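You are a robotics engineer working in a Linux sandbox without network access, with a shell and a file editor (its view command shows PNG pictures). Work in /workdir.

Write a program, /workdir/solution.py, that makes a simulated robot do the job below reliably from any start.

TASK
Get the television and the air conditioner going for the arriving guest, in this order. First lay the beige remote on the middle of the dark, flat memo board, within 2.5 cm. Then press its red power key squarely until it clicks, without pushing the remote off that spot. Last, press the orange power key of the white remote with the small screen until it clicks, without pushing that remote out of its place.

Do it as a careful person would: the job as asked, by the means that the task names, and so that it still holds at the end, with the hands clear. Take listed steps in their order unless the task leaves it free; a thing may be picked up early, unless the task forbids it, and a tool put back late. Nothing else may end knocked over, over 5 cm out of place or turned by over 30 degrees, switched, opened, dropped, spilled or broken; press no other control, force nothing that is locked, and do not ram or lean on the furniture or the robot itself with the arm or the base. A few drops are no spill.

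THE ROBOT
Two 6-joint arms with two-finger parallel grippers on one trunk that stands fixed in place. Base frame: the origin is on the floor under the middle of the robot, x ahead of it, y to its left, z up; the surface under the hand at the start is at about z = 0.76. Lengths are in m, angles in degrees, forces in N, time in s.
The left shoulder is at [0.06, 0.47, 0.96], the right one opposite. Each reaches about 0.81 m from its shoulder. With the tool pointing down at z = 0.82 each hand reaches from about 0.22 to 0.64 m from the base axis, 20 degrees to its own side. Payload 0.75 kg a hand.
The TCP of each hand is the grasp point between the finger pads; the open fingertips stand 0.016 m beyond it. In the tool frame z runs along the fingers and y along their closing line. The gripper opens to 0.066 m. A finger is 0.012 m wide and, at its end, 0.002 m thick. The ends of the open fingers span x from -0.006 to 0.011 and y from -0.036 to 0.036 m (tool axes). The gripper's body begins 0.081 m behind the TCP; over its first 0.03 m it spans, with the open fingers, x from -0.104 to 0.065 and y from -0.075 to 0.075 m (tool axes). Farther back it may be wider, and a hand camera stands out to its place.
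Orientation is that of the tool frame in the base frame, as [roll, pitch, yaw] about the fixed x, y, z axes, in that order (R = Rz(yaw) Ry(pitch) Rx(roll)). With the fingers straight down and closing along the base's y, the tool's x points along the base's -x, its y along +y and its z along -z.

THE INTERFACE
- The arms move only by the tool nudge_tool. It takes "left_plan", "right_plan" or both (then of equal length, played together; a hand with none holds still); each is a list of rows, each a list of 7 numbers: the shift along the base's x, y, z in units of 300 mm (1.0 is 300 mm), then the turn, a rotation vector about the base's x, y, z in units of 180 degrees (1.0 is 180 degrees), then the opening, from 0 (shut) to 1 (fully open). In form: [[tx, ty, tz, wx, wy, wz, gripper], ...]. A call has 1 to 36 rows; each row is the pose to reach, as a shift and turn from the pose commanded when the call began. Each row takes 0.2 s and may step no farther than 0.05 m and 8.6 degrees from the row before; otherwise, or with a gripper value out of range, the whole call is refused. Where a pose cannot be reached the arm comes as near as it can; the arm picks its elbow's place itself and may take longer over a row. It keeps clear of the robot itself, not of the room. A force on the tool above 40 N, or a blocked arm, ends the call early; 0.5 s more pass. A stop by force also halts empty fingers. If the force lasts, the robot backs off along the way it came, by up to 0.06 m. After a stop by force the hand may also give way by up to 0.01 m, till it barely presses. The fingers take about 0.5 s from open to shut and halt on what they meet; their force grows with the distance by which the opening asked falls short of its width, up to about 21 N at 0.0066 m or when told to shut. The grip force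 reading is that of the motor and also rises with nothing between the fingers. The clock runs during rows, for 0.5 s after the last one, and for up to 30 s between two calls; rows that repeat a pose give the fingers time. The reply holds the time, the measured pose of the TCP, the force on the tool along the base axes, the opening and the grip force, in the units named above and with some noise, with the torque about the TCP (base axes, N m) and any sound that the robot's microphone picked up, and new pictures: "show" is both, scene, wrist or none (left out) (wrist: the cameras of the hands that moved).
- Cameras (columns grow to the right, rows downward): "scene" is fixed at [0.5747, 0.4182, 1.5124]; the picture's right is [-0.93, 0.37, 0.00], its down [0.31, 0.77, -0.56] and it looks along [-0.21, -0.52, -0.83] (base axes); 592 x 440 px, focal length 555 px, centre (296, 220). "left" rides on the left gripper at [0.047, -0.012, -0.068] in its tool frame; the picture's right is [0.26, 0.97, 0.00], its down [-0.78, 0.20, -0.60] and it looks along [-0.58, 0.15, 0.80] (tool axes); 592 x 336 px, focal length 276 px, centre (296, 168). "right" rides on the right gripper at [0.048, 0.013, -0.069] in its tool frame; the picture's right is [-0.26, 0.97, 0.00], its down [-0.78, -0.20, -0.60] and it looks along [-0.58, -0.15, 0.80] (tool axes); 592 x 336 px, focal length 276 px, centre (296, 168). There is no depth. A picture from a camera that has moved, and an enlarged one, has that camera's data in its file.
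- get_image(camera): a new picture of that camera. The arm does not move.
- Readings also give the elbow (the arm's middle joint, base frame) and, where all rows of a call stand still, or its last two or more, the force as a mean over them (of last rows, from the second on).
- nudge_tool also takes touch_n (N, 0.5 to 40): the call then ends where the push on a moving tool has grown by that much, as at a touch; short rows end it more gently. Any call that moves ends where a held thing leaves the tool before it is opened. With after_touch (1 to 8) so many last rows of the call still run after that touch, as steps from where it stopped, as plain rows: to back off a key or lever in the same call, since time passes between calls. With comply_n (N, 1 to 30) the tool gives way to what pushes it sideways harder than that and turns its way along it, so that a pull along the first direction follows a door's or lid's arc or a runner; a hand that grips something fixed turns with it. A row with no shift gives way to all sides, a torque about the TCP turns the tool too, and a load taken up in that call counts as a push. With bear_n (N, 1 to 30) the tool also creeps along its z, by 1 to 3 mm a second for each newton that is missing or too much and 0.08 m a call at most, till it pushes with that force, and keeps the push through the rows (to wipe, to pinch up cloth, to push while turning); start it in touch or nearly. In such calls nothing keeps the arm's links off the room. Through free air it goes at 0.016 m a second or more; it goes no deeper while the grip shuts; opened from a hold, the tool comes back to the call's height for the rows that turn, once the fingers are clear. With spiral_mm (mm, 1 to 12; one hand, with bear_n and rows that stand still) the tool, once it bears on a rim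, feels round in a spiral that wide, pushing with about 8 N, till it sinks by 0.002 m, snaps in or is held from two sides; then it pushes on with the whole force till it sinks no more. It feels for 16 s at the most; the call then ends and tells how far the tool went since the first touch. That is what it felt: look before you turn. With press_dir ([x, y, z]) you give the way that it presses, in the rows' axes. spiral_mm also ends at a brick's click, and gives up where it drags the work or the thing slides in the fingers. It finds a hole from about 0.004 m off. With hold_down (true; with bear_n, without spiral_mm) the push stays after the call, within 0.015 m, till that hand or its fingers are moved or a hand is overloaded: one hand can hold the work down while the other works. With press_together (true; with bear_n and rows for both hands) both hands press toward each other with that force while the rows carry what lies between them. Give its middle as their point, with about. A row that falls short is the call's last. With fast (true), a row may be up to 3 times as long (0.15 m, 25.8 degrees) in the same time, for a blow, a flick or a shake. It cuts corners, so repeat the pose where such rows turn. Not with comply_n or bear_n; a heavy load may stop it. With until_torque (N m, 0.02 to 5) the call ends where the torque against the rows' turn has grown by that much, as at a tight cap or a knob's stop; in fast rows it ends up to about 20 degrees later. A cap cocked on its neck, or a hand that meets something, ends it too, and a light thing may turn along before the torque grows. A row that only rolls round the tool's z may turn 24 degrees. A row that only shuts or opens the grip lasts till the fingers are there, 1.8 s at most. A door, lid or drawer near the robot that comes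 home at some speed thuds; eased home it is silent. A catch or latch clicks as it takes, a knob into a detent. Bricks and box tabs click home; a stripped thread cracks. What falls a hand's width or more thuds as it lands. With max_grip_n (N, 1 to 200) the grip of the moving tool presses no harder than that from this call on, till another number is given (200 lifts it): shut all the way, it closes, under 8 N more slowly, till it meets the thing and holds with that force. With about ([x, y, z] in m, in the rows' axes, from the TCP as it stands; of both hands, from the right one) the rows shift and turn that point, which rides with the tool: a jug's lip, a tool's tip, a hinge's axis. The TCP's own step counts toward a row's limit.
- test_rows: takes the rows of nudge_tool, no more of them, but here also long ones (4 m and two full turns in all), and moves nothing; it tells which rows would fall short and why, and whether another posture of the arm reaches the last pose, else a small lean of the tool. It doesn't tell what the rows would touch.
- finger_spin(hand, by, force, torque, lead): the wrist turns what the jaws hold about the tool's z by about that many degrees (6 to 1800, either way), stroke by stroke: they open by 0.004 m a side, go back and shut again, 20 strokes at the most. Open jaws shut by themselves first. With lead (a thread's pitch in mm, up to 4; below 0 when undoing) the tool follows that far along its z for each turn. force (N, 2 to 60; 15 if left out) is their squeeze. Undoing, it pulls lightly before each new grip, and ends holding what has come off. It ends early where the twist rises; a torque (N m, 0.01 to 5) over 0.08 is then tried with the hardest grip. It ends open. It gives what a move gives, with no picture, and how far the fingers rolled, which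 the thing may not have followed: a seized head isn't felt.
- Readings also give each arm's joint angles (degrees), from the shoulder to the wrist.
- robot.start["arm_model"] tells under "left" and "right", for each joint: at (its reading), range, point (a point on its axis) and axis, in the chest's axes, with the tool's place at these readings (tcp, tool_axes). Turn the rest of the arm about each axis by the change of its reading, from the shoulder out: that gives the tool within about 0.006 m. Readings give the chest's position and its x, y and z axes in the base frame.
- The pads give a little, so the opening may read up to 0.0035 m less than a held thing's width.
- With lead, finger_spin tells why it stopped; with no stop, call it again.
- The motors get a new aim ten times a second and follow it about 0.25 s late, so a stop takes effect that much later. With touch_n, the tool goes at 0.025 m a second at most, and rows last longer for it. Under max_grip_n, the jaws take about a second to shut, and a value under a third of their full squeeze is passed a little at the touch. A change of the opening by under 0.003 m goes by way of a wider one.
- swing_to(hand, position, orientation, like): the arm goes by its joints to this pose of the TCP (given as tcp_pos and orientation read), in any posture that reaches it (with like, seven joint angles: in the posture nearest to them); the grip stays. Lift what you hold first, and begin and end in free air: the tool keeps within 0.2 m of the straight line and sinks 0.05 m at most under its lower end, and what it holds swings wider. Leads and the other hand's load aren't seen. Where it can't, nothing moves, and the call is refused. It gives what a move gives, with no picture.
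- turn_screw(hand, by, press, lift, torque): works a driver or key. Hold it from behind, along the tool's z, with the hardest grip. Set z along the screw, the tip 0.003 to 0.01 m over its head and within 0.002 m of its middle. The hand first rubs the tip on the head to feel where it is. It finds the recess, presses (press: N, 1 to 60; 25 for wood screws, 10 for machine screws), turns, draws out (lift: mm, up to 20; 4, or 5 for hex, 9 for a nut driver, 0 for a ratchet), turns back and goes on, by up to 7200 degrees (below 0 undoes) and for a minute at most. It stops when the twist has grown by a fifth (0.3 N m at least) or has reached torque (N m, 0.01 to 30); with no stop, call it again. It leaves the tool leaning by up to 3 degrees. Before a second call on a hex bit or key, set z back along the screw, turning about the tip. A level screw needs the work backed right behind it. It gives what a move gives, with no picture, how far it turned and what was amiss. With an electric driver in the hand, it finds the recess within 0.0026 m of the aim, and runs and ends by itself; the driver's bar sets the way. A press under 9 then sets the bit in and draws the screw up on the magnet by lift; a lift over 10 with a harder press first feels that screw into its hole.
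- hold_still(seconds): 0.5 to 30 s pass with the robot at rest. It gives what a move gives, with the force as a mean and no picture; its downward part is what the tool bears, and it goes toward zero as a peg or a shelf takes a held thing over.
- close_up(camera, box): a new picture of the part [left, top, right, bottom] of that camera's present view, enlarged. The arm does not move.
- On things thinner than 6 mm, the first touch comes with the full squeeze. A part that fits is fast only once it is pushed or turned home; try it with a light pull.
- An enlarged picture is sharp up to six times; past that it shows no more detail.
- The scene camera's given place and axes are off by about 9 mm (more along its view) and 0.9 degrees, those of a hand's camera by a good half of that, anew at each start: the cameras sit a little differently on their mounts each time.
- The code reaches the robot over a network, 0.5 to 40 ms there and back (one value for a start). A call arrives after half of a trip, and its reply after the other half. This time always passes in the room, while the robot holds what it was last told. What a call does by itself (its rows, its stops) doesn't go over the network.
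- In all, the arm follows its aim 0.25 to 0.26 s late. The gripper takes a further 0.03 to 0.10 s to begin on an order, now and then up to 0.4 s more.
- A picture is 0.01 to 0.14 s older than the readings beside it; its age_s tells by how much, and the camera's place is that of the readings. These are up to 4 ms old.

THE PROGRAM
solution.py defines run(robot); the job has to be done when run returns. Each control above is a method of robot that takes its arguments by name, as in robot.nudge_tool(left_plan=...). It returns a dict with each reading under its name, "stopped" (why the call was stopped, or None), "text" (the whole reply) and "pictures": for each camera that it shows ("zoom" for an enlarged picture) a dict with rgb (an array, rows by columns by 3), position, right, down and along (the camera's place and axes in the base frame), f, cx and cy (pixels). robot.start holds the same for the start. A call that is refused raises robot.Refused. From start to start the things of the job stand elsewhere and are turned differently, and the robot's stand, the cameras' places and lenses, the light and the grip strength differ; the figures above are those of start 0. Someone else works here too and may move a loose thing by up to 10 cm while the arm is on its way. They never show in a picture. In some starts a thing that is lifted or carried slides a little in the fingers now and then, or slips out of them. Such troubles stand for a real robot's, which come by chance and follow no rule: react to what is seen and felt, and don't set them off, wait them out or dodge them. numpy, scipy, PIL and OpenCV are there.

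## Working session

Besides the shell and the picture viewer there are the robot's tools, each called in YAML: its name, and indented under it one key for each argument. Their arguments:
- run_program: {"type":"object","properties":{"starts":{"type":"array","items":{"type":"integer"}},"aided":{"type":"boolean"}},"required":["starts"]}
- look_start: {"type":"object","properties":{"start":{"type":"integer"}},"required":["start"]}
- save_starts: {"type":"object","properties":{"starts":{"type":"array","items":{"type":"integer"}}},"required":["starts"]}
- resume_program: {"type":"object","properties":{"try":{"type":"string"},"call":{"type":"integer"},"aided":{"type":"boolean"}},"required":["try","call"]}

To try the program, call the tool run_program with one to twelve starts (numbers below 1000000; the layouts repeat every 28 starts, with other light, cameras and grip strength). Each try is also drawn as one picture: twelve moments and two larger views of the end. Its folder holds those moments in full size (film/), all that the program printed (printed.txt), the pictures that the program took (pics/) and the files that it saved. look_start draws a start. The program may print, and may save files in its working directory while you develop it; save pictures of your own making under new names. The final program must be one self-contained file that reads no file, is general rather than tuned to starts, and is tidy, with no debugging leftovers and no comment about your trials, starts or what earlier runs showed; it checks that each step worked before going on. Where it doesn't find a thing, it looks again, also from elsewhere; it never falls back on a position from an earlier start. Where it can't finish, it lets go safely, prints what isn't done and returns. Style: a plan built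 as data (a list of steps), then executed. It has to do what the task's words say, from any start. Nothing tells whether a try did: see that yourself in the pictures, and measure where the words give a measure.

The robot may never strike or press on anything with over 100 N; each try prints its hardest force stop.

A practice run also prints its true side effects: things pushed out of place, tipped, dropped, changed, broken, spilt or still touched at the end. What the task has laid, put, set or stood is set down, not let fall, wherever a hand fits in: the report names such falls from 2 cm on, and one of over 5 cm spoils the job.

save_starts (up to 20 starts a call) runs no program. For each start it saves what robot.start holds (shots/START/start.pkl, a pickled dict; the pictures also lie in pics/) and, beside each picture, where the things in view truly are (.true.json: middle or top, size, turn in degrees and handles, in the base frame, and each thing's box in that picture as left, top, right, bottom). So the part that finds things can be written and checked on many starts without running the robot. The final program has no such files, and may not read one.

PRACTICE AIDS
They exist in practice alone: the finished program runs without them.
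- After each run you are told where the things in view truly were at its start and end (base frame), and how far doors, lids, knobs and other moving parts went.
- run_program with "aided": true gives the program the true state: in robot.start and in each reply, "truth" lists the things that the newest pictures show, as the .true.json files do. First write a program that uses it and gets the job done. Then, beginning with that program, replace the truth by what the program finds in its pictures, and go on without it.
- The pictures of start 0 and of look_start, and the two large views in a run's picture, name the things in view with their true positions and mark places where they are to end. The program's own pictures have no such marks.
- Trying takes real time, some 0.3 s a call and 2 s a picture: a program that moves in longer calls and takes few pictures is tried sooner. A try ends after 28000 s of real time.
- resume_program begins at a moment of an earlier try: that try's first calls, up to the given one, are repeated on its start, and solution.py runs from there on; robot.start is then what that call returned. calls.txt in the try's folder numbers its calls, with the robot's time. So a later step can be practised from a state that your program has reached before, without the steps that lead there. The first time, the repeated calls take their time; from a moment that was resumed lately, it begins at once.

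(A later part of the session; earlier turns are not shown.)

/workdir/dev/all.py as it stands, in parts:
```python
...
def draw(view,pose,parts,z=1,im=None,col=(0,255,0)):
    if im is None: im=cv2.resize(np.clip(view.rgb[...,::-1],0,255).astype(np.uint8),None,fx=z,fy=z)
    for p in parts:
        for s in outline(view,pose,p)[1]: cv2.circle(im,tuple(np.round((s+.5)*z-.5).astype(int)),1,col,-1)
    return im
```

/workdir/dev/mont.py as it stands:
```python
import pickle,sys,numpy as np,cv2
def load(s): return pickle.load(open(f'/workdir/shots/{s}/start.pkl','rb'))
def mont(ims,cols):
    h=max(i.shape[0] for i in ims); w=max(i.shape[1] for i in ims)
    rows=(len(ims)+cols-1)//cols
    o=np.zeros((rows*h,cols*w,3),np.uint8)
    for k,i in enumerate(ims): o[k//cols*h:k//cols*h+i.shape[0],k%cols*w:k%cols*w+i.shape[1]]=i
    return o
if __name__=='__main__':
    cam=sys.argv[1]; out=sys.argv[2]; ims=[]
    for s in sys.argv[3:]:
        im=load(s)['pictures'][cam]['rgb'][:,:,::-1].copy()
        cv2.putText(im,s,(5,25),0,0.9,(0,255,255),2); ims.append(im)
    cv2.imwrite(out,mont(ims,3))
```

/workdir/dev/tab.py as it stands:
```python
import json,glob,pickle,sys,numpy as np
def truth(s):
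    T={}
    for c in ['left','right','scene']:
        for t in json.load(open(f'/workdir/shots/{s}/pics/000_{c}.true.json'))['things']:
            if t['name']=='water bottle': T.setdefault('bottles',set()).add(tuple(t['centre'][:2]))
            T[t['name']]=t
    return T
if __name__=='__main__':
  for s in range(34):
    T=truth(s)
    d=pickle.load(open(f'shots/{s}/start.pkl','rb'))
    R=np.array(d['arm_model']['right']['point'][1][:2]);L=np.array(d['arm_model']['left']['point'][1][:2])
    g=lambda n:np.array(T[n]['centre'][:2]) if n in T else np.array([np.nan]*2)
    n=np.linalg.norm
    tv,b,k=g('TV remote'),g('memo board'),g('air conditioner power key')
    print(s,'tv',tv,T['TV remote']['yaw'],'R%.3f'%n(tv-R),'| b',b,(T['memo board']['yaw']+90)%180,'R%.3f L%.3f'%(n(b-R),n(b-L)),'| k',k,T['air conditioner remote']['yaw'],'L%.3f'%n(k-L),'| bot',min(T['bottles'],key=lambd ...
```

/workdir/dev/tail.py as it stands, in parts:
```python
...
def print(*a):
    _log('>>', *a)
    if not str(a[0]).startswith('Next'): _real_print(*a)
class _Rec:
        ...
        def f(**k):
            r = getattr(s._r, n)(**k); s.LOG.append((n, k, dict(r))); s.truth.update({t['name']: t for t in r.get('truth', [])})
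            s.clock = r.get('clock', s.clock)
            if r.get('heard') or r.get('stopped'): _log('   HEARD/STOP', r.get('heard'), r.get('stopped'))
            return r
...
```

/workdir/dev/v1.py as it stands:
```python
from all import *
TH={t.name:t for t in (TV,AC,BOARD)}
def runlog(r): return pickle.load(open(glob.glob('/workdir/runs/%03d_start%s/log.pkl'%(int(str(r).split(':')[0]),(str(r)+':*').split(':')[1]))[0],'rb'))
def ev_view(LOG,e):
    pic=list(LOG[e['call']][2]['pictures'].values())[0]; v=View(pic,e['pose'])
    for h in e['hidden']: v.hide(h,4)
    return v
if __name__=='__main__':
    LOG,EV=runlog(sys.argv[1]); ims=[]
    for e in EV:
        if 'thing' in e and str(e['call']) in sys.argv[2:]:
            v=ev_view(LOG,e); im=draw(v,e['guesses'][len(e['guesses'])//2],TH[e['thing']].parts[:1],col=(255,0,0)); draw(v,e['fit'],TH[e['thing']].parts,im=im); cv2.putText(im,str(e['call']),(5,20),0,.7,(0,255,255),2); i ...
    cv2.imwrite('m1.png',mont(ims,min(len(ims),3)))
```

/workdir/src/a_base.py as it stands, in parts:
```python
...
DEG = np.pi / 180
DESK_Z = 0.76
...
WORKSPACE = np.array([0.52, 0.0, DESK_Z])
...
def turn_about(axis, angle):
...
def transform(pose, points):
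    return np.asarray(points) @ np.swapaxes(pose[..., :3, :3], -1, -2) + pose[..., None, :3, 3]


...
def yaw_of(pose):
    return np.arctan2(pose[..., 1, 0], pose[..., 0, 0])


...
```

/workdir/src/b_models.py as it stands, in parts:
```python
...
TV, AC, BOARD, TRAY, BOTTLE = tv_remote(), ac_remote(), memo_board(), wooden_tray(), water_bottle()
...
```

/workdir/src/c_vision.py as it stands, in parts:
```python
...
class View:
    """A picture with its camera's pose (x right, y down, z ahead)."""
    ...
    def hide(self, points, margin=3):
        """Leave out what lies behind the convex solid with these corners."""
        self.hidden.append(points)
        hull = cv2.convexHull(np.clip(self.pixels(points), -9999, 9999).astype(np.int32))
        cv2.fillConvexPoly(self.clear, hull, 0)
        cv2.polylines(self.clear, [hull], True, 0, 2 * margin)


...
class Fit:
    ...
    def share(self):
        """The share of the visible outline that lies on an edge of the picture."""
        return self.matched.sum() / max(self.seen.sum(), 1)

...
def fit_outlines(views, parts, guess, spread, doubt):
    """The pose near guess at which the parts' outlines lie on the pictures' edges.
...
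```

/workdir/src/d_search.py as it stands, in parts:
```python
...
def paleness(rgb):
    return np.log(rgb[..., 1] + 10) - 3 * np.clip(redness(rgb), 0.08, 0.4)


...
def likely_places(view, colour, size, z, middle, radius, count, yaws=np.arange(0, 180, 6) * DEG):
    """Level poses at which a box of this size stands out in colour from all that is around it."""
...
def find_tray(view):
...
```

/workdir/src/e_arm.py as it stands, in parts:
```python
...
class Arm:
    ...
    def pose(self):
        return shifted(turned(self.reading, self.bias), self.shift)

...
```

View /workdir/dev/m1.png

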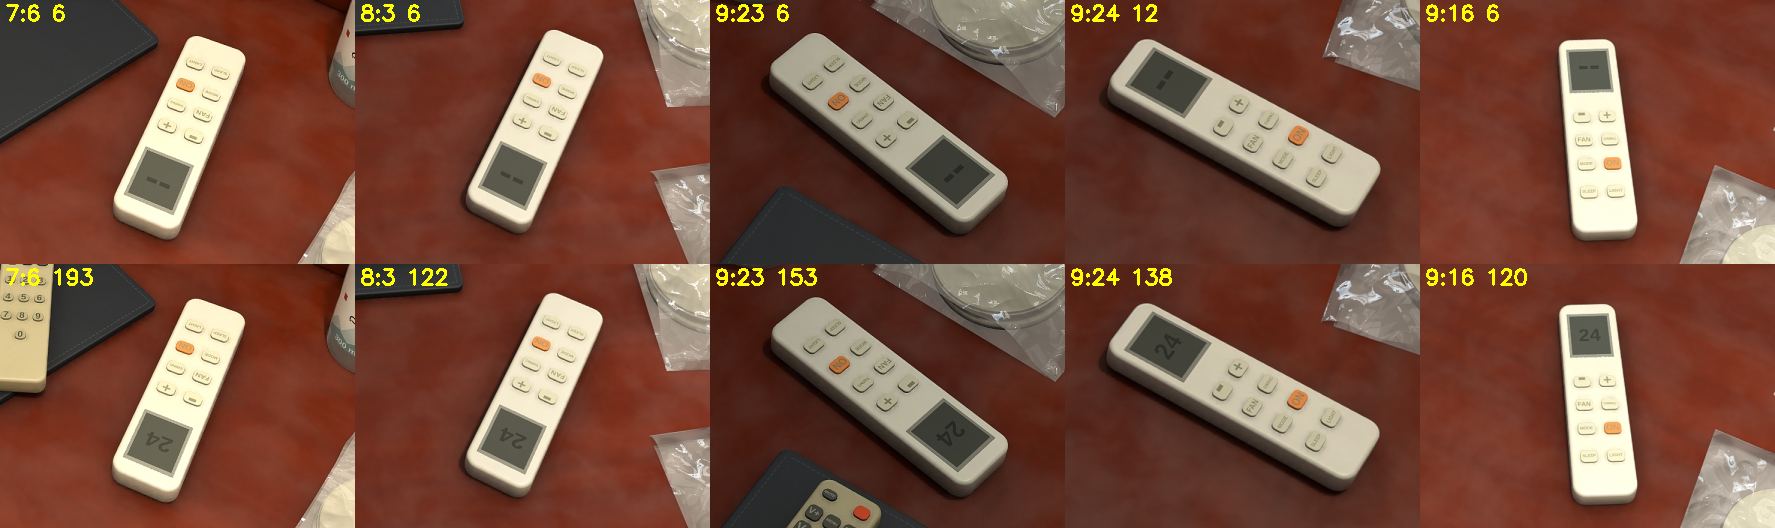

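View /workdir/runs/009_start16/film.png

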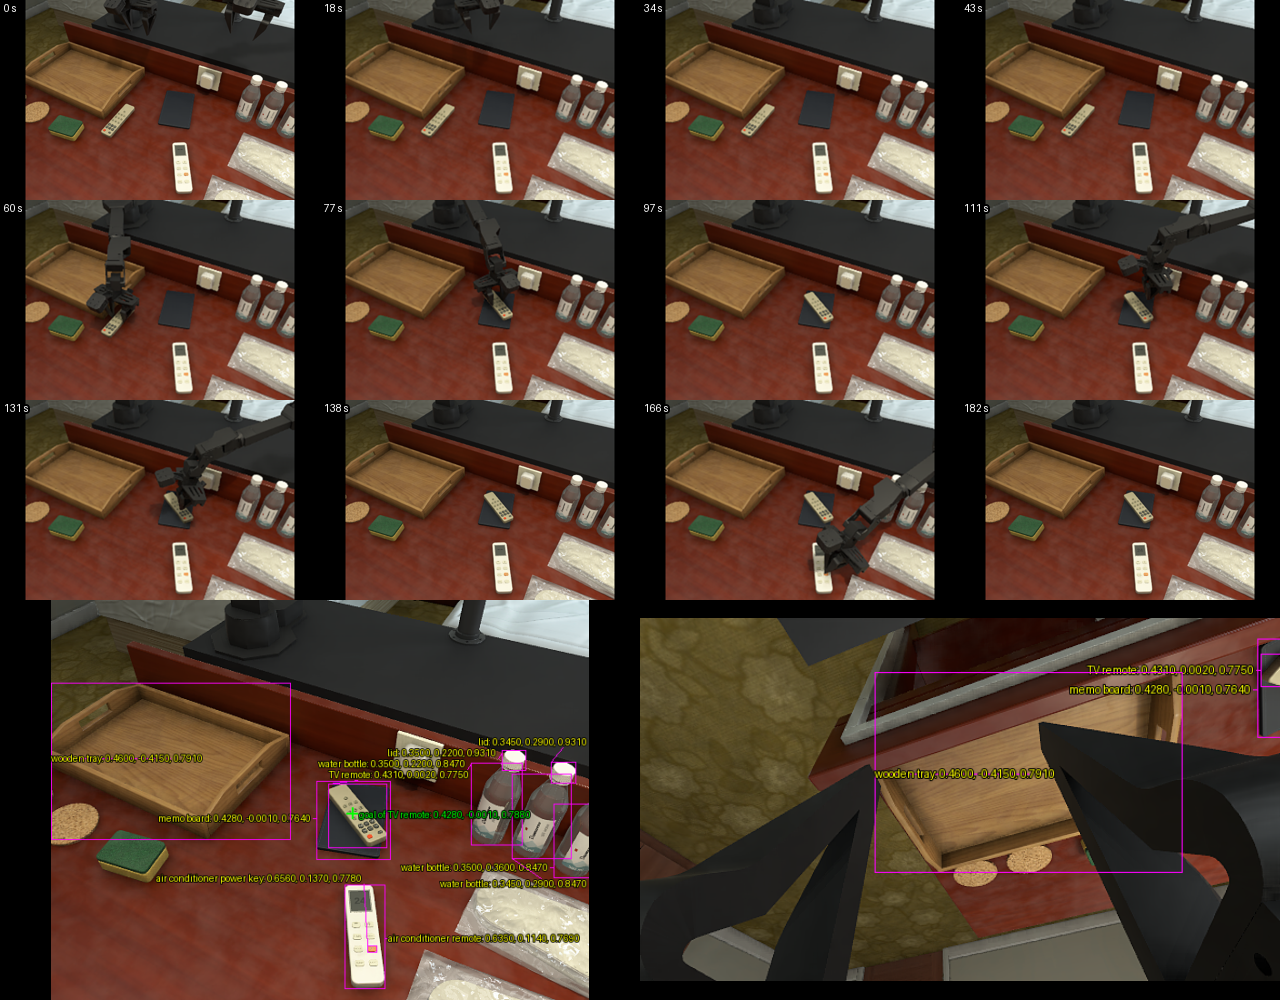

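```bash
cd /workdir/dev && cut -c1-200 ../runs/009_start23/log.txt | sed -n '1,60p'; echo; cut -c1-220 ../runs/009_start24/log.txt | sed -n '1,32p'; cat all.py
```

```text
[1 4]   travel right err [-3.  -0.2  1.9  0.3 -1.6 -0.2] F [9.7 1.6 8.5]
[2 8]   travel left err [-2.3 -2.4  4.6 -0.4 -1.3 -0.1] F [ 9.1 -3.2  6.6]
[4 8]     fit memo board OK 0.99/126
[5 8]     fit beige remote OK 0.94/418
[6 8]     fit white remote OK 0.89/612
[7 8]     fit memo board OK 0.99/126
[7 8] SURVEY 5s  beige [ 522.3 -169.2  760. ] 0 (err [-16.7   3.8]) memo  [492.3  10.9 760. ] 91 (err [-18.7   3.9]) white [466.  161.4 760. ] -10 (err [-20.    4.4]) gap 182.6 6
[7 8] >> Next: align the hands with the scene camera
[7 8]   jaws right 0.066 0.0661
[8 18]   travel right err [ -1.4   2.2 -21.   -2.1   1.6   0.1] F [-17.4 -19.1  -7.6]
[11 18]     fit memo board OK 0.95/120
[11 18]   anchor right [ 23.3 -12.6  -5.5  -3.3  -1.4   2.6] shift [-21.9   4.    2.6] bias [ 3.3  1.4 -2.6]
[12 24]   travel right err [-4.6  0.8  8.2 -0.1 -2.4  0.1] F [7.7 1.6 8.6]
[12 24]   jaws left 0.066 0.066
[13 29]   travel left err [  5.4   4.6 -18.3   1.8   1.7  -0.1] F [-15.2  17.2  -7. ]
[16 29]     fit memo board OK 0.93/116
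[16 29]   anchor left [ 34.5 -11.2   6.4  -0.9  -3.1   2. ] shift [-17.   11.7   2.3] bias [ 0.9  3.1 -2. ]
[17 35]   travel left err [-4.1 -1.1  6.1 -0.1 -2.5  0.2] F [ 8.8 -2.5  6.2]
[19 35]     fit beige remote OK 0.94/418
[20 35]     fit white remote OK 0.89/612
[21 35]     fit memo board OK 0.99/126
[21 35] SURVEY 4s  beige [ 522.3 -169.2  760. ] 0 (err [-16.7   3.8]) memo  [492.3  10.9 760. ] 91 (err [-18.7   3.9]) white [466.  161.4 760. ] -10 (err [-20.    4.4]) gap 182.5 6
[21 35] >> Next: lay the beige remote on the middle of the memo board
[21 35] CARRY none
[21 35] CARRY none
[21 35] PUSH 16.66387479157588 right [-0.2 25.   0. ]
[21 35]   jaws right 0.066 0.0661
[23 52]   travel right err [-1.2 -1.1 -2.1  0.2  0.1 -0. ] F [-18.8 -12.8  -1.5]
[24 52]     fit beige remote OK 1.00/47
[24 52]   anchor right [-4.5 -0.1  1.   1.   0.4  0.7] shift [-18.7   6.    2.4] bias [ 2.4  1.  -3.3]
[25 54]   glide err [ 2.2  1.1  3.1  0.2 -0.3  0.2] F [6.5 5.4 5.3]
[26 54]     fit beige remote OK 0.96/45
[26 54]   anchor right [ 2.3  2.2 -2.7  2.8 -0.5 -0.2] shift [-20.1   8.1   7.7] bias [-0.4  1.4 -3.1]
[27 55]   glide err [-1.4  0.2 -0.3 -0.1  0.  -0. ] F [5.1 4.1 5.5]
[28 55]     fit beige remote OK 0.83/30
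[28 55]   anchor right [-4.8  1.   4.1 -1.2  0.9  1.2] shift [-17.3   6.1   2.3] bias [ 0.8  0.6 -4.3]
[28 55]  approached right beige remote slant 8 joints [29.4 58.  54.5 -8.  69.8 28.8]
[29 56]     steer [2.9 3.7 0. ] [ 516.7 -226.9  795.5]
[30 58]     steer [0.6 1.9 0. ] [ 517.3 -224.4  794.1]
[30 58]   lineup [-0.2 -0.5  0. ] h 15.5 of 19
[31 58]     fit beige remote OK 0.89/55
[31 58]   anchor right [2.  0.6 0.2 3.4 0.9 0.7] shift [-20.8   8.6   5.2] bias [-2.5 -0.5 -5. ]
[32 59]     steer [ 2.9 -1.9 -2.1] [ 514.7 -225.1  793.4]
[33 60]     steer [ 2.   0.1 -0. ] [ 517.4 -226.8  793. ]
[34 61]     steer [-0.5  1.5  0. ] [ 517.1 -224.   793.1]
[34 61]   lineup [-0.2 -1.1  0. ] h 14.5 of 15
[35 61]     fit beige remote OK 0.93/43
[35 61]   anchor right [-0.3  0.7  0.1  1.3 -0.2  0.3] shift [-20.7   9.1   6.3] bias [-3.9 -0.4 -5.3]
[36 62]   bear 1.8 [ 518.1 -219.   808.3] F [-3.9 -1.7  3.9]
[37 63]   bear 3.0 [ 517.9 -218.9  805.3] F [3.9 2.9 5. ]
[38 65]   bear 5.1 [ 516.  -220.   800.2] F [-7.5 -4.8  3. ]
[39 66]   bear 2.0 [ 515.6 -220.3  798.2] F [7.4 3.3 4.2]
[40 67]   bear 5.8 [ 513.4 -221.4  792.4] F [-0.6  0.   3.6]
[41 68]   bear 1.8 [ 512.9 -221.9  790.6] F [-9.1 -4.5  3.2]
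[42 69]     steer [ 1.9  2.6 -1.3] [ 512.7 -222.4  774.4]
[43 70]     steer [-0.   5.  -0.8] [ 513.9 -217.9  773.8]
[44 71]     steer [-1.2  5.5 -0.2] [ 514.  -215.2  773.9]
[45 73]     steer [-1.4  7.8 -0.3] [ 512.6 -209.7  774. ]
[46 74]     steer [-0.1  7.3 -0.4] [ 513.5 -203.5  774.4]
[47 75]     steer [-1.  -2.6 -0.8] [ 513.4 -203.4  774.4]

[1 4]   travel right err [-3.8  2.4  2.5  0.4 -1.2  0.1] F [8.5 0.3 5.9]
[2 9]   travel left err [-3.2 -1.2  1.5 -0.3 -1.5 -0. ] F [7.3 2.7 6.7]
[4 9]     fit memo board OK 0.97/132
[5 9]     fit beige remote NO 0.37/448
[6 9]     fit beige remote NO 0.14/433
[7 9]     fit beige remote NO 0.12/410
[8 16]   travel right err [  5.4  -3.3 -18.3  -1.6   1.3  -0. ] F [-16.  -16.9  -6. ]
[10 16]     fit beige remote OK 0.70/339
[11 22]   travel right err [-3.6  0.4  4.1 -0.  -2.  -0.1] F [9.5 1.6 6.1]
[12 22]     fit white remote OK 0.90/624
[13 22]     fit memo board OK 0.97/132
[13 22] SURVEY 6s  beige [581.5 -43.2 760. ] 1 (err [ 2.5 20.8]) memo  [401.8 109.  760. ] 108 (err [10.8  3. ]) white [596.9 226.3 760. ] 171 (err [11.9  2.3]) gap 235.5 4
[13 22] >> Next: align the hands with the scene camera
[13 22]   jaws right 0.066 0.0658
[14 29]   travel right err [  2.2  -0.1 -16.3  -1.8   1.1   0.3] F [-12.4 -20.8  -5.1]
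[17 29]     fit memo board OK 0.88/113
[17 29]   anchor right [-16.2   9.8   2.9   0.9  -3.6   2.2] shift [25.9 -3.6  3.2] bias [-0.9  3.6 -2.2]
[18 35]   travel right err [-4.   0.5  4.2  0.1 -2.3 -0.3] F [8.6 1.8 7. ]
[18 35]   jaws left 0.066 0.0659
[19 38]   travel left err [  3.5   1.  -12.5   1.8   1.3   0.1] F [-8.3 10.2 -2.5]
[22 38]     fit memo board OK 0.79/87
[22 38]   anchor left [-30.2 -15.4   3.9  -1.1   2.6   0.6] shift [20.7 11.7 -4.9] bias [ 1.1 -2.6 -0.6]
[23 44]   travel left err [-4.6 -2.8  4.8 -0.4 -2.1  0. ] F [ 7.7 -1.7  5.6]
[25 44]     fit beige remote NO 0.36/447
[26 44]     fit beige remote NO 0.13/432
[27 44]     fit beige remote NO 0.12/402
[29 51]   travel right err [ 0.4 -1.   2.2  0.  -0.1 -0.1] F [13.7 16.3  4. ]
[31 51]     fit beige remote NO 0.39/341
[32 51]     fit beige remote NO 0.35/412
[33 51]     fit beige remote NO 0.20/373
[35 57]   travel right err [-0.1 -1.   0.9 -0.1  0.1  0.3] F [12.3 20.   4.1]
[37 57]     fit beige remote OK 0.93/43
import sys,pickle,glob,numpy as np
exec(compile(''.join(open(f).read() for f in sorted(glob.glob('/workdir/src/*.py'))),'solution.py','exec'))
from mont import mont,load
from tab import truth
np.set_printoptions(precision=2,suppress=True,linewidth=200)
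class Fake:
    def __init__(s,start): s.start=start
def draw(view,pose,parts,z=1,im=None,col=(0,255,0)):
    if im is None: im=cv2.resize(np.clip(view.rgb[...,::-1],0,255).astype(np.uint8),None,fx=z,fy=z)
    for p in parts:
        for s in outline(view,pose,p)[1]: cv2.circle(im,tuple(np.round((s+.5)*z-.5).astype(int)),1,col,-1)
    return im
```

```bash
cd /workdir/dev && python3 v1.py 9:23 24 26 28 31 35 58 && cp m1.png m2.png && python3 v1.py 9:24 5 6 10 31 37 && cut -c1-220 ../runs/009_start24/log.txt | sed -n '33,60p'
```

```text
[38 62]   travel right err [-4.2  2.   2.3 -0.1 -2.4 -0.1] F [9.1 1.6 5.6]
[39 62]     fit white remote OK 0.89/624
[40 62]     fit memo board OK 0.98/132
[40 62] SURVEY 7s  beige [597.5 -59.4 760. ] -0 (err [18.5  4.6]) memo  [401.8 109.  760. ] 108 (err [10.8  3. ]) white [596.9 226.3 760. ] 171 (err [11.9  2.3]) gap 258.2 4
[40 62] >> Next: lay the beige remote on the middle of the memo board
[40 62] CARRY 3s right cost 37 along -30 lean 32 roll -12 -> [401.8 109. ] yaw 108 lift 26 last True
[41 70]   jaws right 0.046 0.0459
[43 78]   travel right err [ 1.5  1.5  0.9  0.3 -0.4  0. ] F [-13.4 -21.1   0.8]
[44 78]     fit beige remote OK 0.92/181
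[44 78]   anchor right [ 2.9 -5.1 -2.8 -1.2  2.5  1.5] shift [18.8  1.1  3.3] bias [ 0.3  1.2 -3.7]
[45 80]   glide err [-1.4 -1.2 -0.5 -0.1  0.2 -0.2] F [-16.7 -19.7   3.4]
[46 80]     fit beige remote OK 0.87/209
[46 80]   anchor right [-3.   1.4  3.8  0.3  0.9 -0.7] shift [20.6 -0.6 -1.3] bias [ 0.   0.2 -2.9]
[47 81]   glide err [-0.  -0.   0.2 -0.3 -0.1  0.2] F [-17.2 -20.8   2.2]
[48 81]     fit beige remote OK 0.87/222
[48 81]   anchor right [ 0.2 -0.2 -0.1 -0.3  0.  -0.1] shift [20.4 -0.7 -1.2] bias [ 0.4  0.2 -2.9]
[48 81]  approached right beige remote slant 32 joints [ 49.7  73.1  29.9 -32.6  66.7  53.9]
[49 82]     steer [ 3.2  3.7 -2.6] [571.4 -54.2 797.1]
[50 83]     steer [-0.4 -1.1 -2.3] [570.7 -54.2 794.2]
[50 83]   lineup [ 0.2 -1.2  0. ] h 20.0 of 19
[51 83]     fit beige remote OK 0.85/223
[51 83]   anchor right [ 0.5  0.1 -0.5  0.1 -0.1  0. ] shift [20.  -0.8 -0.6] bias [ 0.3  0.3 -2.9]
[52 84]   bear 1.8 [564.1 -52.5 807.7] F [-3.5 -3.3  3.8]
[53 86]   bear 8.0 [562.  -53.6 799.7] F [-19.9 -22.8   2.8]
[54 87]   bear 2.1 [562.1 -53.8 797.6] F [4.1 5.6 4.9]
[55 88]   bear 4.0 [561.1 -55.1 793.6] F [-7.3 -7.7  3.8]
[56 89]   bear 4.1 [560.8 -55.7 789.5] F [-6.8 -6.6  5.6]
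[57 90]   bear 3.7 [560.  -56.7 785.8] F [-4.3 -4.4  3.9]
```

View /workdir/dev/m2.png

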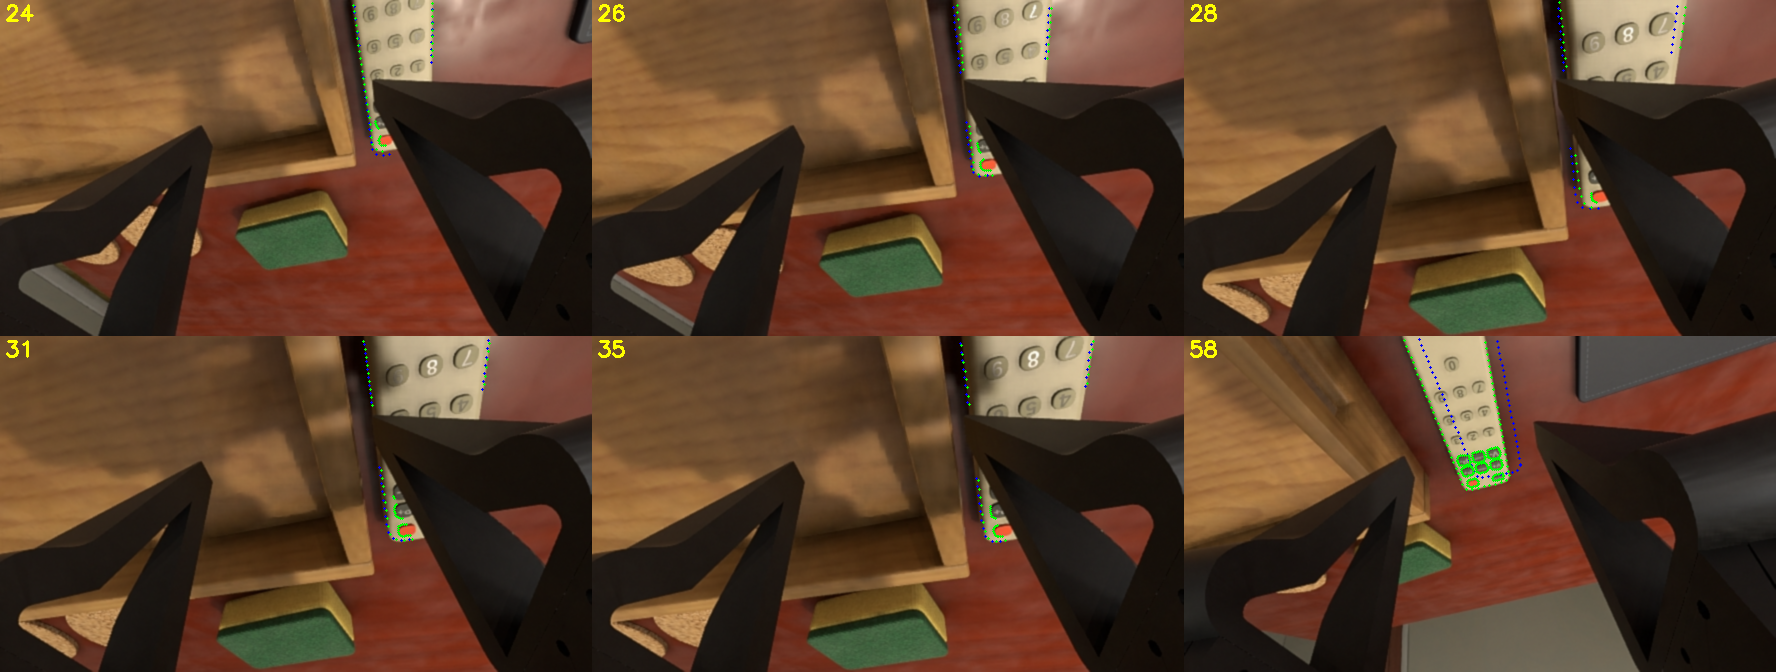

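View /workdir/dev/m1.png

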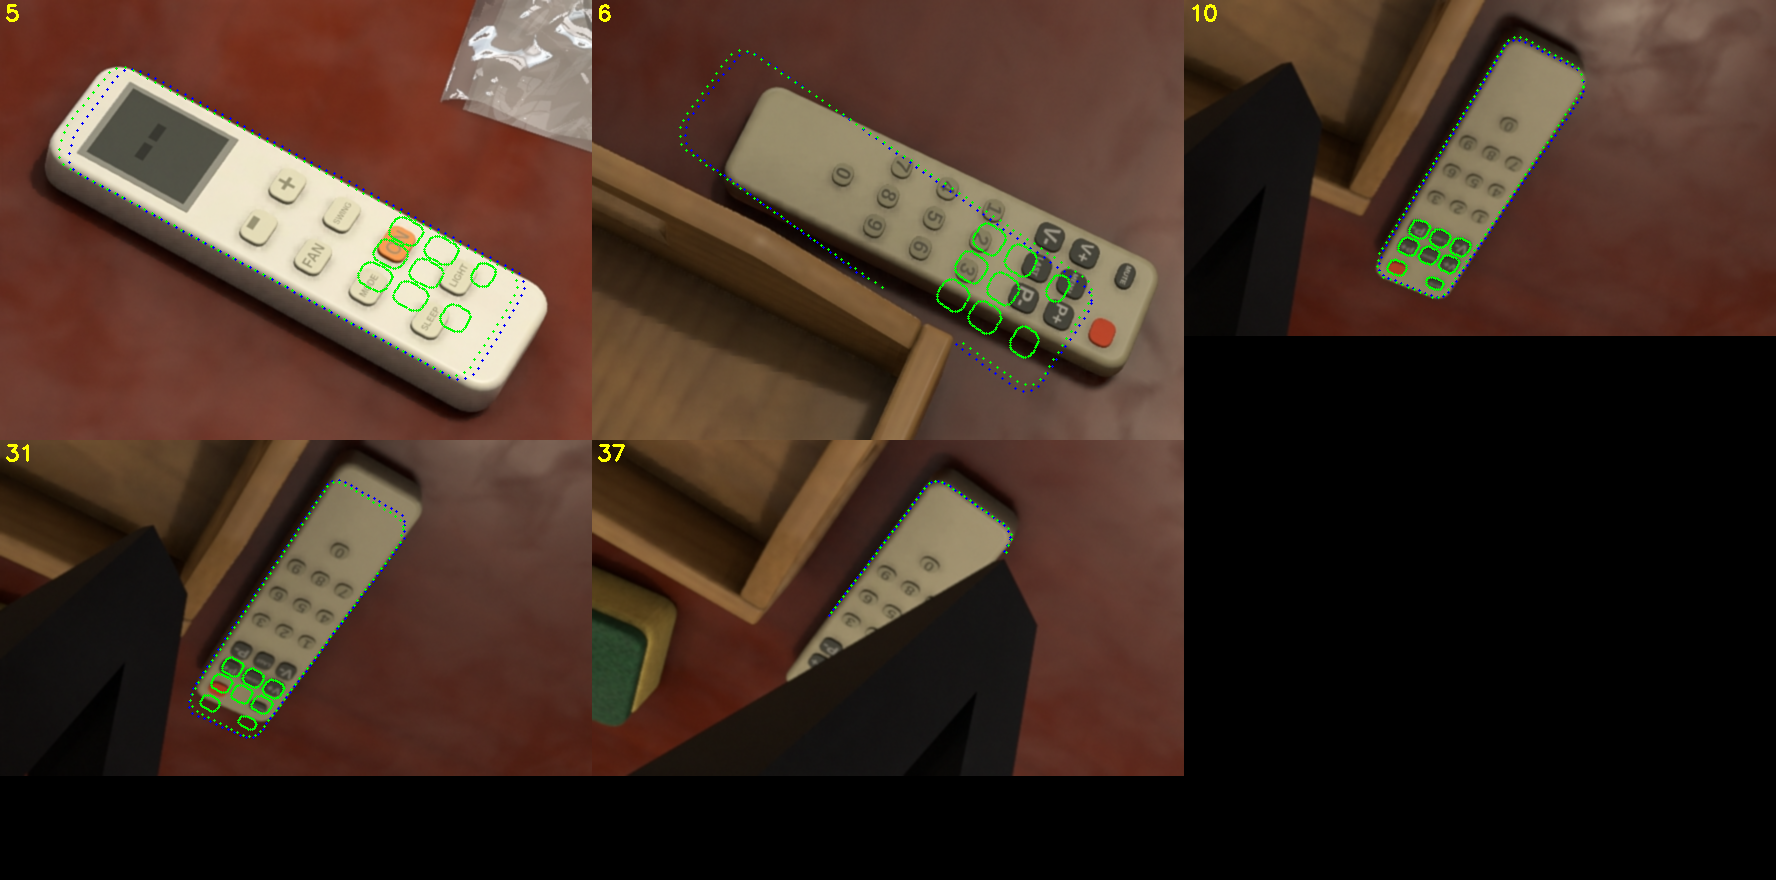

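```bash
cd /workdir/dev && cat tab.py | head -30; ls; python3 - <<'E'
from v1 import *
import time
LOG,EV=runlog('9:24')
sp=[e for e in EV if 'room' in e][0]['scene']
v=View(LOG[3][2]['pictures']['scene'],sp)
tray=find_tray(v); v.hide(transform(tray,TRAY.parts[0].points))
t=time.time(); pl=likely_places(v,paleness,TV.size,DESK_Z,WORKSPACE,0.36,6); print(time.time()-t)
im=None
for p in pl:
    print(p[:3,3],yaw_of(p)/DEG)
    im=draw(v,p,TV.parts[:1],2,im,(255,0,0))
    for flip in (0,np.pi):
        t=time.time(); f=fit_outlines([v],TV.parts,p@turn_about('z',flip),[.02]*5+[.1],.01); print('   ',f.share(),f.seen.sum(),f.pose[:3,3],time.time()-t)
        draw(v,f.pose,TV.parts[:1],2,im)
pa=cv2.resize(np.uint8(np.clip((paleness(v.rgb)-2.5)*80,0,255)*(0.5+0.5*v.clear)),None,fx=2,fy=2)
cv2.imwrite('m1.png',np.hstack([im[200:,:900],np.dstack([pa]*3)[200:,:900]]))
E
```

```text
import json,glob,pickle,sys,numpy as np
def truth(s):
    T={}
    for c in ['left','right','scene']:
        for t in json.load(open(f'/workdir/shots/{s}/pics/000_{c}.true.json'))['things']:
            if t['name']=='water bottle': T.setdefault('bottles',set()).add(tuple(t['centre'][:2]))
            T[t['name']]=t
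    return T
if __name__=='__main__':
  for s in range(34):
    T=truth(s)
    d=pickle.load(open(f'shots/{s}/start.pkl','rb'))
    R=np.array(d['arm_model']['right']['point'][1][:2]);L=np.array(d['arm_model']['left']['point'][1][:2])
    g=lambda n:np.array(T[n]['centre'][:2]) if n in T else np.array([np.nan]*2)
    n=np.linalg.norm
    tv,b,k=g('TV remote'),g('memo board'),g('air conditioner power key')
    print(s,'tv',tv,T['TV remote']['yaw'],'R%.3f'%n(tv-R),'| b',b,(T['memo board']['yaw']+90)%180,'R%.3f L%.3f'%(n(b-R),n(b-L)),'| k',k,T['air conditioner remote']['yaw'],'L%.3f'%n(k-L),'| bot',min(T['bottles'],key=lambda p:p[1]),T['TV remote']['foot_top_z'][0],R,np.round(d['right_tcp_pos'],2),np.round(d['left_tcp_pos'],2))
D.pkl
__pycache__
all.py
b1.py
c1.py
ex.py
fr.py
g1.py
g2.py
g3.py
g4.py
g5.py
g6.py
geo.py
grip.py
j1.py
j2.py
k1.py
k2.py
kin.py
m1.png
m2.png
mk.sh
mm.py
mont.py
p1.py
p1a.txt
p1b.txt
p2.py
p3.py
rec.py
rect.py
s1.py
s2.py
tab.py
tail.py
tail_press.py
tip.py
v1.py
0.8538241386413574
[0.6  0.23 0.76] 174.0
    0.43795620437956206 137 [0.6  0.25 0.74] 0.027881622314453125
    0.41605839416058393 137 [0.59 0.25 0.74] 0.02714681625366211
[0.28 0.22 0.76] 108.0
    0.248 125 [0.29 0.21 0.76] 0.0263979434967041
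    0.2878787878787879 132 [0.28 0.21 0.76] 0.026210308074951172
[ 0.52 -0.11  0.76] 72.0
    0.12745098039215685 102 [ 0.52 -0.12  0.76] 0.025917768478393555
    0.36363636363636365 22 [ 0.53 -0.11  0.76] 0.016576290130615234
[ 0.51 -0.08  0.76] 36.0
    0.14960629921259844 127 [ 0.51 -0.08  0.77] 0.02588486671447754
    0.21875 32 [ 0.51 -0.08  0.76] 0.016820430755615234
[ 0.57 -0.06  0.76] 168.0
    0.23270440251572327 159 [ 0.56 -0.06  0.76] 0.02708601951599121
    0.2875816993464052 153 [ 0.57 -0.06  0.75] 0.026918411254882812
[0.21 0.05 0.76] 78.0
    0.16058394160583941 137 [0.21 0.06 0.76] 0.02672863006591797
    0.15 140 [0.21 0.05 0.76] 0.026497840881347656
```

View /workdir/dev/m1.png

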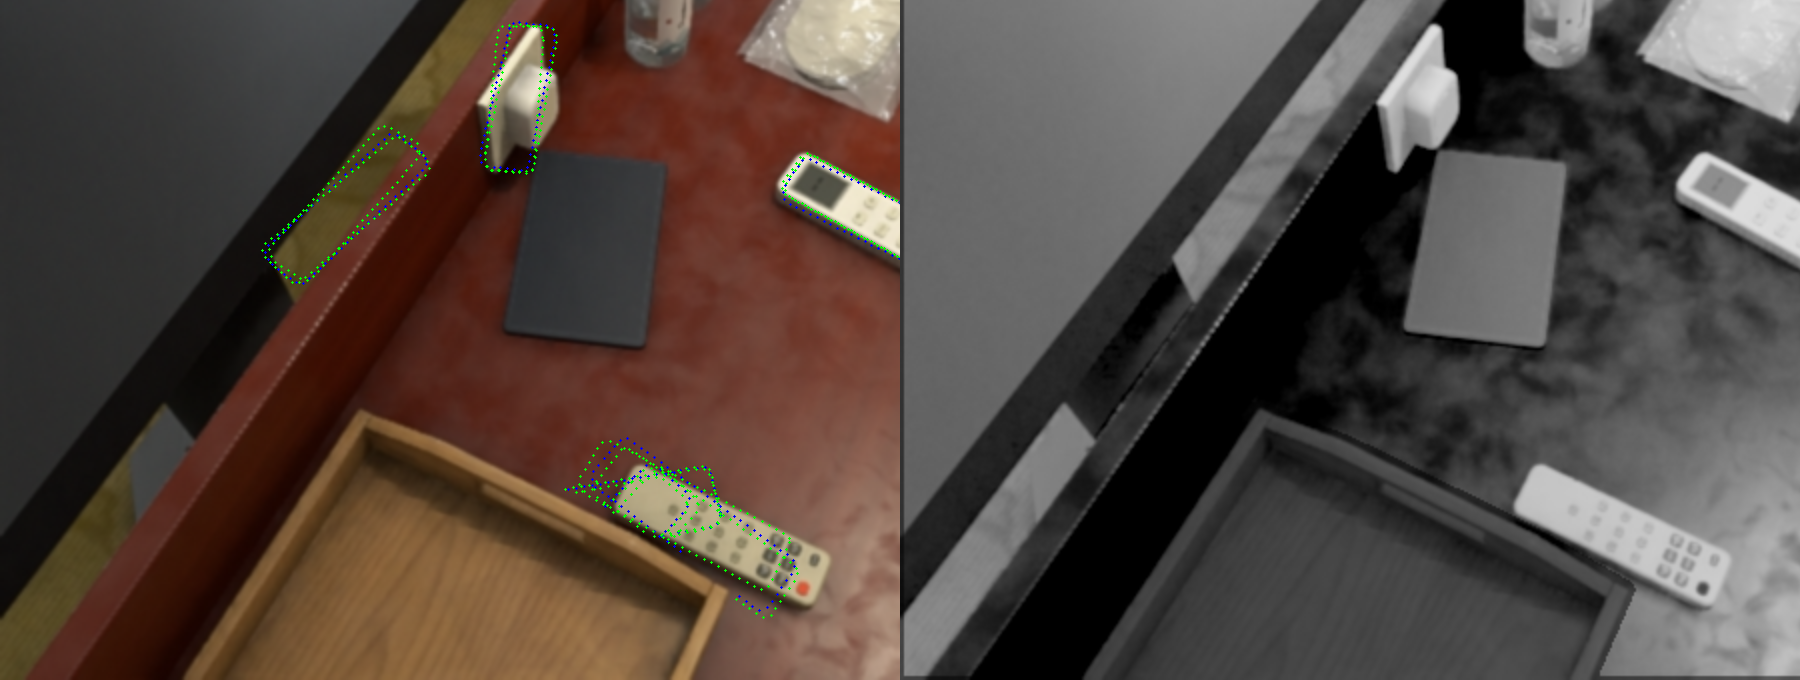

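save_starts:
  starts: [34,35,36,37,38,39,40,41,42,43,44,45,46,47,48,49,50,51,52,53]

```text
shots/34: start.pkl, pics/000_scene.true.json, pics/000_right.true.json, pics/000_left.true.json
shots/35: start.pkl, pics/000_scene.true.json, pics/000_right.true.json, pics/000_left.true.json
shots/36: start.pkl, pics/000_scene.true.json, pics/000_right.true.json, pics/000_left.true.json
shots/37: start.pkl, pics/000_scene.true.json, pics/000_right.true.json, pics/000_left.true.json
shots/38: start.pkl, pics/000_scene.true.json, pics/000_right.true.json, pics/000_left.true.json
shots/39: start.pkl, pics/000_scene.true.json, pics/000_right.true.json, pics/000_left.true.json
shots/40: start.pkl, pics/000_scene.true.json, pics/000_right.true.json, pics/000_left.true.json
shots/41: start.pkl, pics/000_scene.true.json, pics/000_right.true.json, pics/000_left.true.json
shots/42: start.pkl, pics/000_scene.true.json, pics/000_right.true.json, pics/000_left.true.json
shots/43: start.pkl, pics/000_scene.true.json, pics/000_right.true.json, pics/000_left.true.json
shots/44: start.pkl, pics/000_scene.true.json, pics/000_right.true.json, pics/000_left.true.json
shots/45: start.pkl, pics/000_scene.true.json, pics/000_right.true.json, pics/000_left.true.json
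shots/46: start.pkl, pics/000_scene.true.json, pics/000_right.true.json, pics/000_left.true.json
shots/47: start.pkl, pics/000_scene.true.json, pics/000_right.true.json, pics/000_left.true.json
shots/48: start.pkl, pics/000_scene.true.json, pics/000_right.true.json, pics/000_left.true.json
shots/49: start.pkl, pics/000_scene.true.json, pics/000_right.true.json, pics/000_left.true.json
shots/50: start.pkl, pics/000_scene.true.json, pics/000_right.true.json, pics/000_left.true.json
shots/51: start.pkl, pics/000_scene.true.json, pics/000_right.true.json, pics/000_left.true.json
shots/52: start.pkl, pics/000_scene.true.json, pics/000_right.true.json, pics/000_left.true.json
shots/53: start.pkl, pics/000_scene.true.json, pics/000_right.true.json, pics/000_left.true.json
```

save_starts:
  starts: [54,55,56,57,58,59,60,61,62,63,64,65,66,67,68,69,70,71,72,73]

```text
shots/54: start.pkl, pics/000_scene.true.json, pics/000_right.true.json, pics/000_left.true.json
shots/55: start.pkl, pics/000_scene.true.json, pics/000_right.true.json, pics/000_left.true.json
shots/56: start.pkl, pics/000_scene.true.json, pics/000_right.true.json, pics/000_left.true.json
shots/57: start.pkl, pics/000_scene.true.json, pics/000_right.true.json, pics/000_left.true.json
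shots/58: start.pkl, pics/000_scene.true.json, pics/000_right.true.json, pics/000_left.true.json
shots/59: start.pkl, pics/000_scene.true.json, pics/000_right.true.json, pics/000_left.true.json
shots/60: start.pkl, pics/000_scene.true.json, pics/000_right.true.json, pics/000_left.true.json
shots/61: start.pkl, pics/000_scene.true.json, pics/000_right.true.json, pics/000_left.true.json
shots/62: start.pkl, pics/000_scene.true.json, pics/000_right.true.json, pics/000_left.true.json
shots/63: start.pkl, pics/000_scene.true.json, pics/000_right.true.json, pics/000_left.true.json
shots/64: start.pkl, pics/000_scene.true.json, pics/000_right.true.json, pics/000_left.true.json
shots/65: start.pkl, pics/000_scene.true.json, pics/000_right.true.json, pics/000_left.true.json
shots/66: start.pkl, pics/000_scene.true.json, pics/000_right.true.json, pics/000_left.true.json
shots/67: start.pkl, pics/000_scene.true.json, pics/000_right.true.json, pics/000_left.true.json
shots/68: start.pkl, pics/000_scene.true.json, pics/000_right.true.json, pics/000_left.true.json
shots/69: start.pkl, pics/000_scene.true.json, pics/000_right.true.json, pics/000_left.true.json
shots/70: start.pkl, pics/000_scene.true.json, pics/000_right.true.json, pics/000_left.true.json
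shots/71: start.pkl, pics/000_scene.true.json, pics/000_right.true.json, pics/000_left.true.json
shots/72: start.pkl, pics/000_scene.true.json, pics/000_right.true.json, pics/000_left.true.json
shots/73: start.pkl, pics/000_scene.true.json, pics/000_right.true.json, pics/000_left.true.json
```

```bash
cd /workdir/dev && cat s1.py; echo ------; cat s2.py; cat mont.py
```

```text
from all import *
for s in (0,28,1,29,2,30): print(s,load(s)['pictures']['scene']['position'],load(s)['pictures']['scene']['f'])
ims=[]
for s in (24,8,15,26,23,30):
    v=View(load(s)['pictures']['scene']); r,g,b=np.moveaxis(v.rgb,-1,0)
    ims.append(v.rgb[...,::-1].astype(np.uint8))
cv2.imwrite('m1.png',mont(ims,3))
for s in range(34):
    T=truth(s); v=View(load(s)['pictures']['scene']); b=sorted(T['bottles'],key=lambda p:p[1])
    px=v.pixels(np.array([[*b[0],.938]]))[0]
    print(s,v.pose[:3,3],len(b),px.round(),end=' | ' if s%2==0 else '\n')
------
from all import *
import time
ims=[]
class NoZoom:
    def __init__(s,p): s.p=p
    def close_up(s,camera,box):
        l,t,r,b=box; k=592/(r-l); M=np.array([[k,0,(0.5-l)*k-.5],[0,k,(0.5-t)*k-.5]])
        return {'pictures':{'zoom':{**s.p,'rgb':cv2.warpAffine(s.p['rgb'],M,(592,440),flags=cv2.INTER_CUBIC),'f':s.p['f']*k,'cx':(s.p['cx']-l)*k,'cy':(s.p['cy']-t)*k}}}
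for s in range(34):
    T=truth(s); pic=load(s)['pictures']['scene']; v=View(pic); t0=time.time()
    t=T['memo board']; p0=flat_pose(*t['centre'][:2],0.76,(t['yaw']+90)*DEG)
    P=find_thing(NoZoom(pic),'scene',v,BOARD); dz=P[2,3]-.76
    v.pose[2,3]-=dz; off=P[:3,3]-p0[:3,3]; off[2]=0
    nl=T['night light']['centre']; pt=flat_pose(nl[0]+.145,nl[1]-.475,0.76,np.pi/2)
    F=find_tray(v); W=find_wall(v); Bs=find_bottles(v)
    edge=point_of(F,[.21*np.sign(F[1,0]),0,0])[1]-off[1]-(nl[1]-.265) if F is not None else 9
    if F is not None: v.hide(transform(F,TRAY.parts[0].points))
    o=''
    for th,n,d in ((TV,'TV remote',-90),(AC,'air conditioner remote',90)):
        p=find_thing(NoZoom(pic),'scene',v,th)
        if p is None: o+=' None'; continue
        p=put_on_level(v,th,p,.76); o+=' (%.0f %.0f %.0f)'%(*((p[:2,3]-off[:2]-T[n]['centre'][:2])*1e3),wrapped(yaw_of(p)-(T[n]['yaw']+d)*DEG)/DEG)
        v.hide(transform(p,th.parts[0].points))
    v.hide(transform(shifted(P,[0,0,-dz]),BOARD.parts[0].points))
    for b in Bs: v.hide(transform(b,np.vstack([p.points for p in BOTTLE.parts])))
    print(s,o,'edge %.1f'%(edge*1e3),'wall %.0f'%((point_of(W,[0,nl[1],0])[0]-off[0]-nl[0]+.025)*1e3),[tuple(int((x-nl[1]-off[1])*1e3) for x in r) for r in find_wall_fittings(v,W) if abs(r[0]-nl[1])<.25],
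      [tuple(((b[:2,3]-off[:2]-nl[:2])*1e3).round().astype(int).tolist()) for b in sorted(Bs,key=lambda b:b[1,3])],'%.1fs'%(time.time()-t0))
    if s<12: ims.append(cv2.cvtColor(np.clip(find_clutter(v,W)*5000,0,255).astype(np.uint8),cv2.COLOR_GRAY2BGR))
cv2.imwrite('m1.png',mont(ims,4))
import pickle,sys,numpy as np,cv2
def load(s): return pickle.load(open(f'/workdir/shots/{s}/start.pkl','rb'))
def mont(ims,cols):
    h=max(i.shape[0] for i in ims); w=max(i.shape[1] for i in ims)
    rows=(len(ims)+cols-1)//cols
    o=np.zeros((rows*h,cols*w,3),np.uint8)
    for k,i in enumerate(ims): o[k//cols*h:k//cols*h+i.shape[0],k%cols*w:k%cols*w+i.shape[1]]=i
    return o
if __name__=='__main__':
    cam=sys.argv[1]; out=sys.argv[2]; ims=[]
    for s in sys.argv[3:]:
        im=load(s)['pictures'][cam]['rgb'][:,:,::-1].copy()
        cv2.putText(im,s,(5,25),0,0.9,(0,255,255),2); ims.append(im)
    cv2.imwrite(out,mont(ims,3))
```

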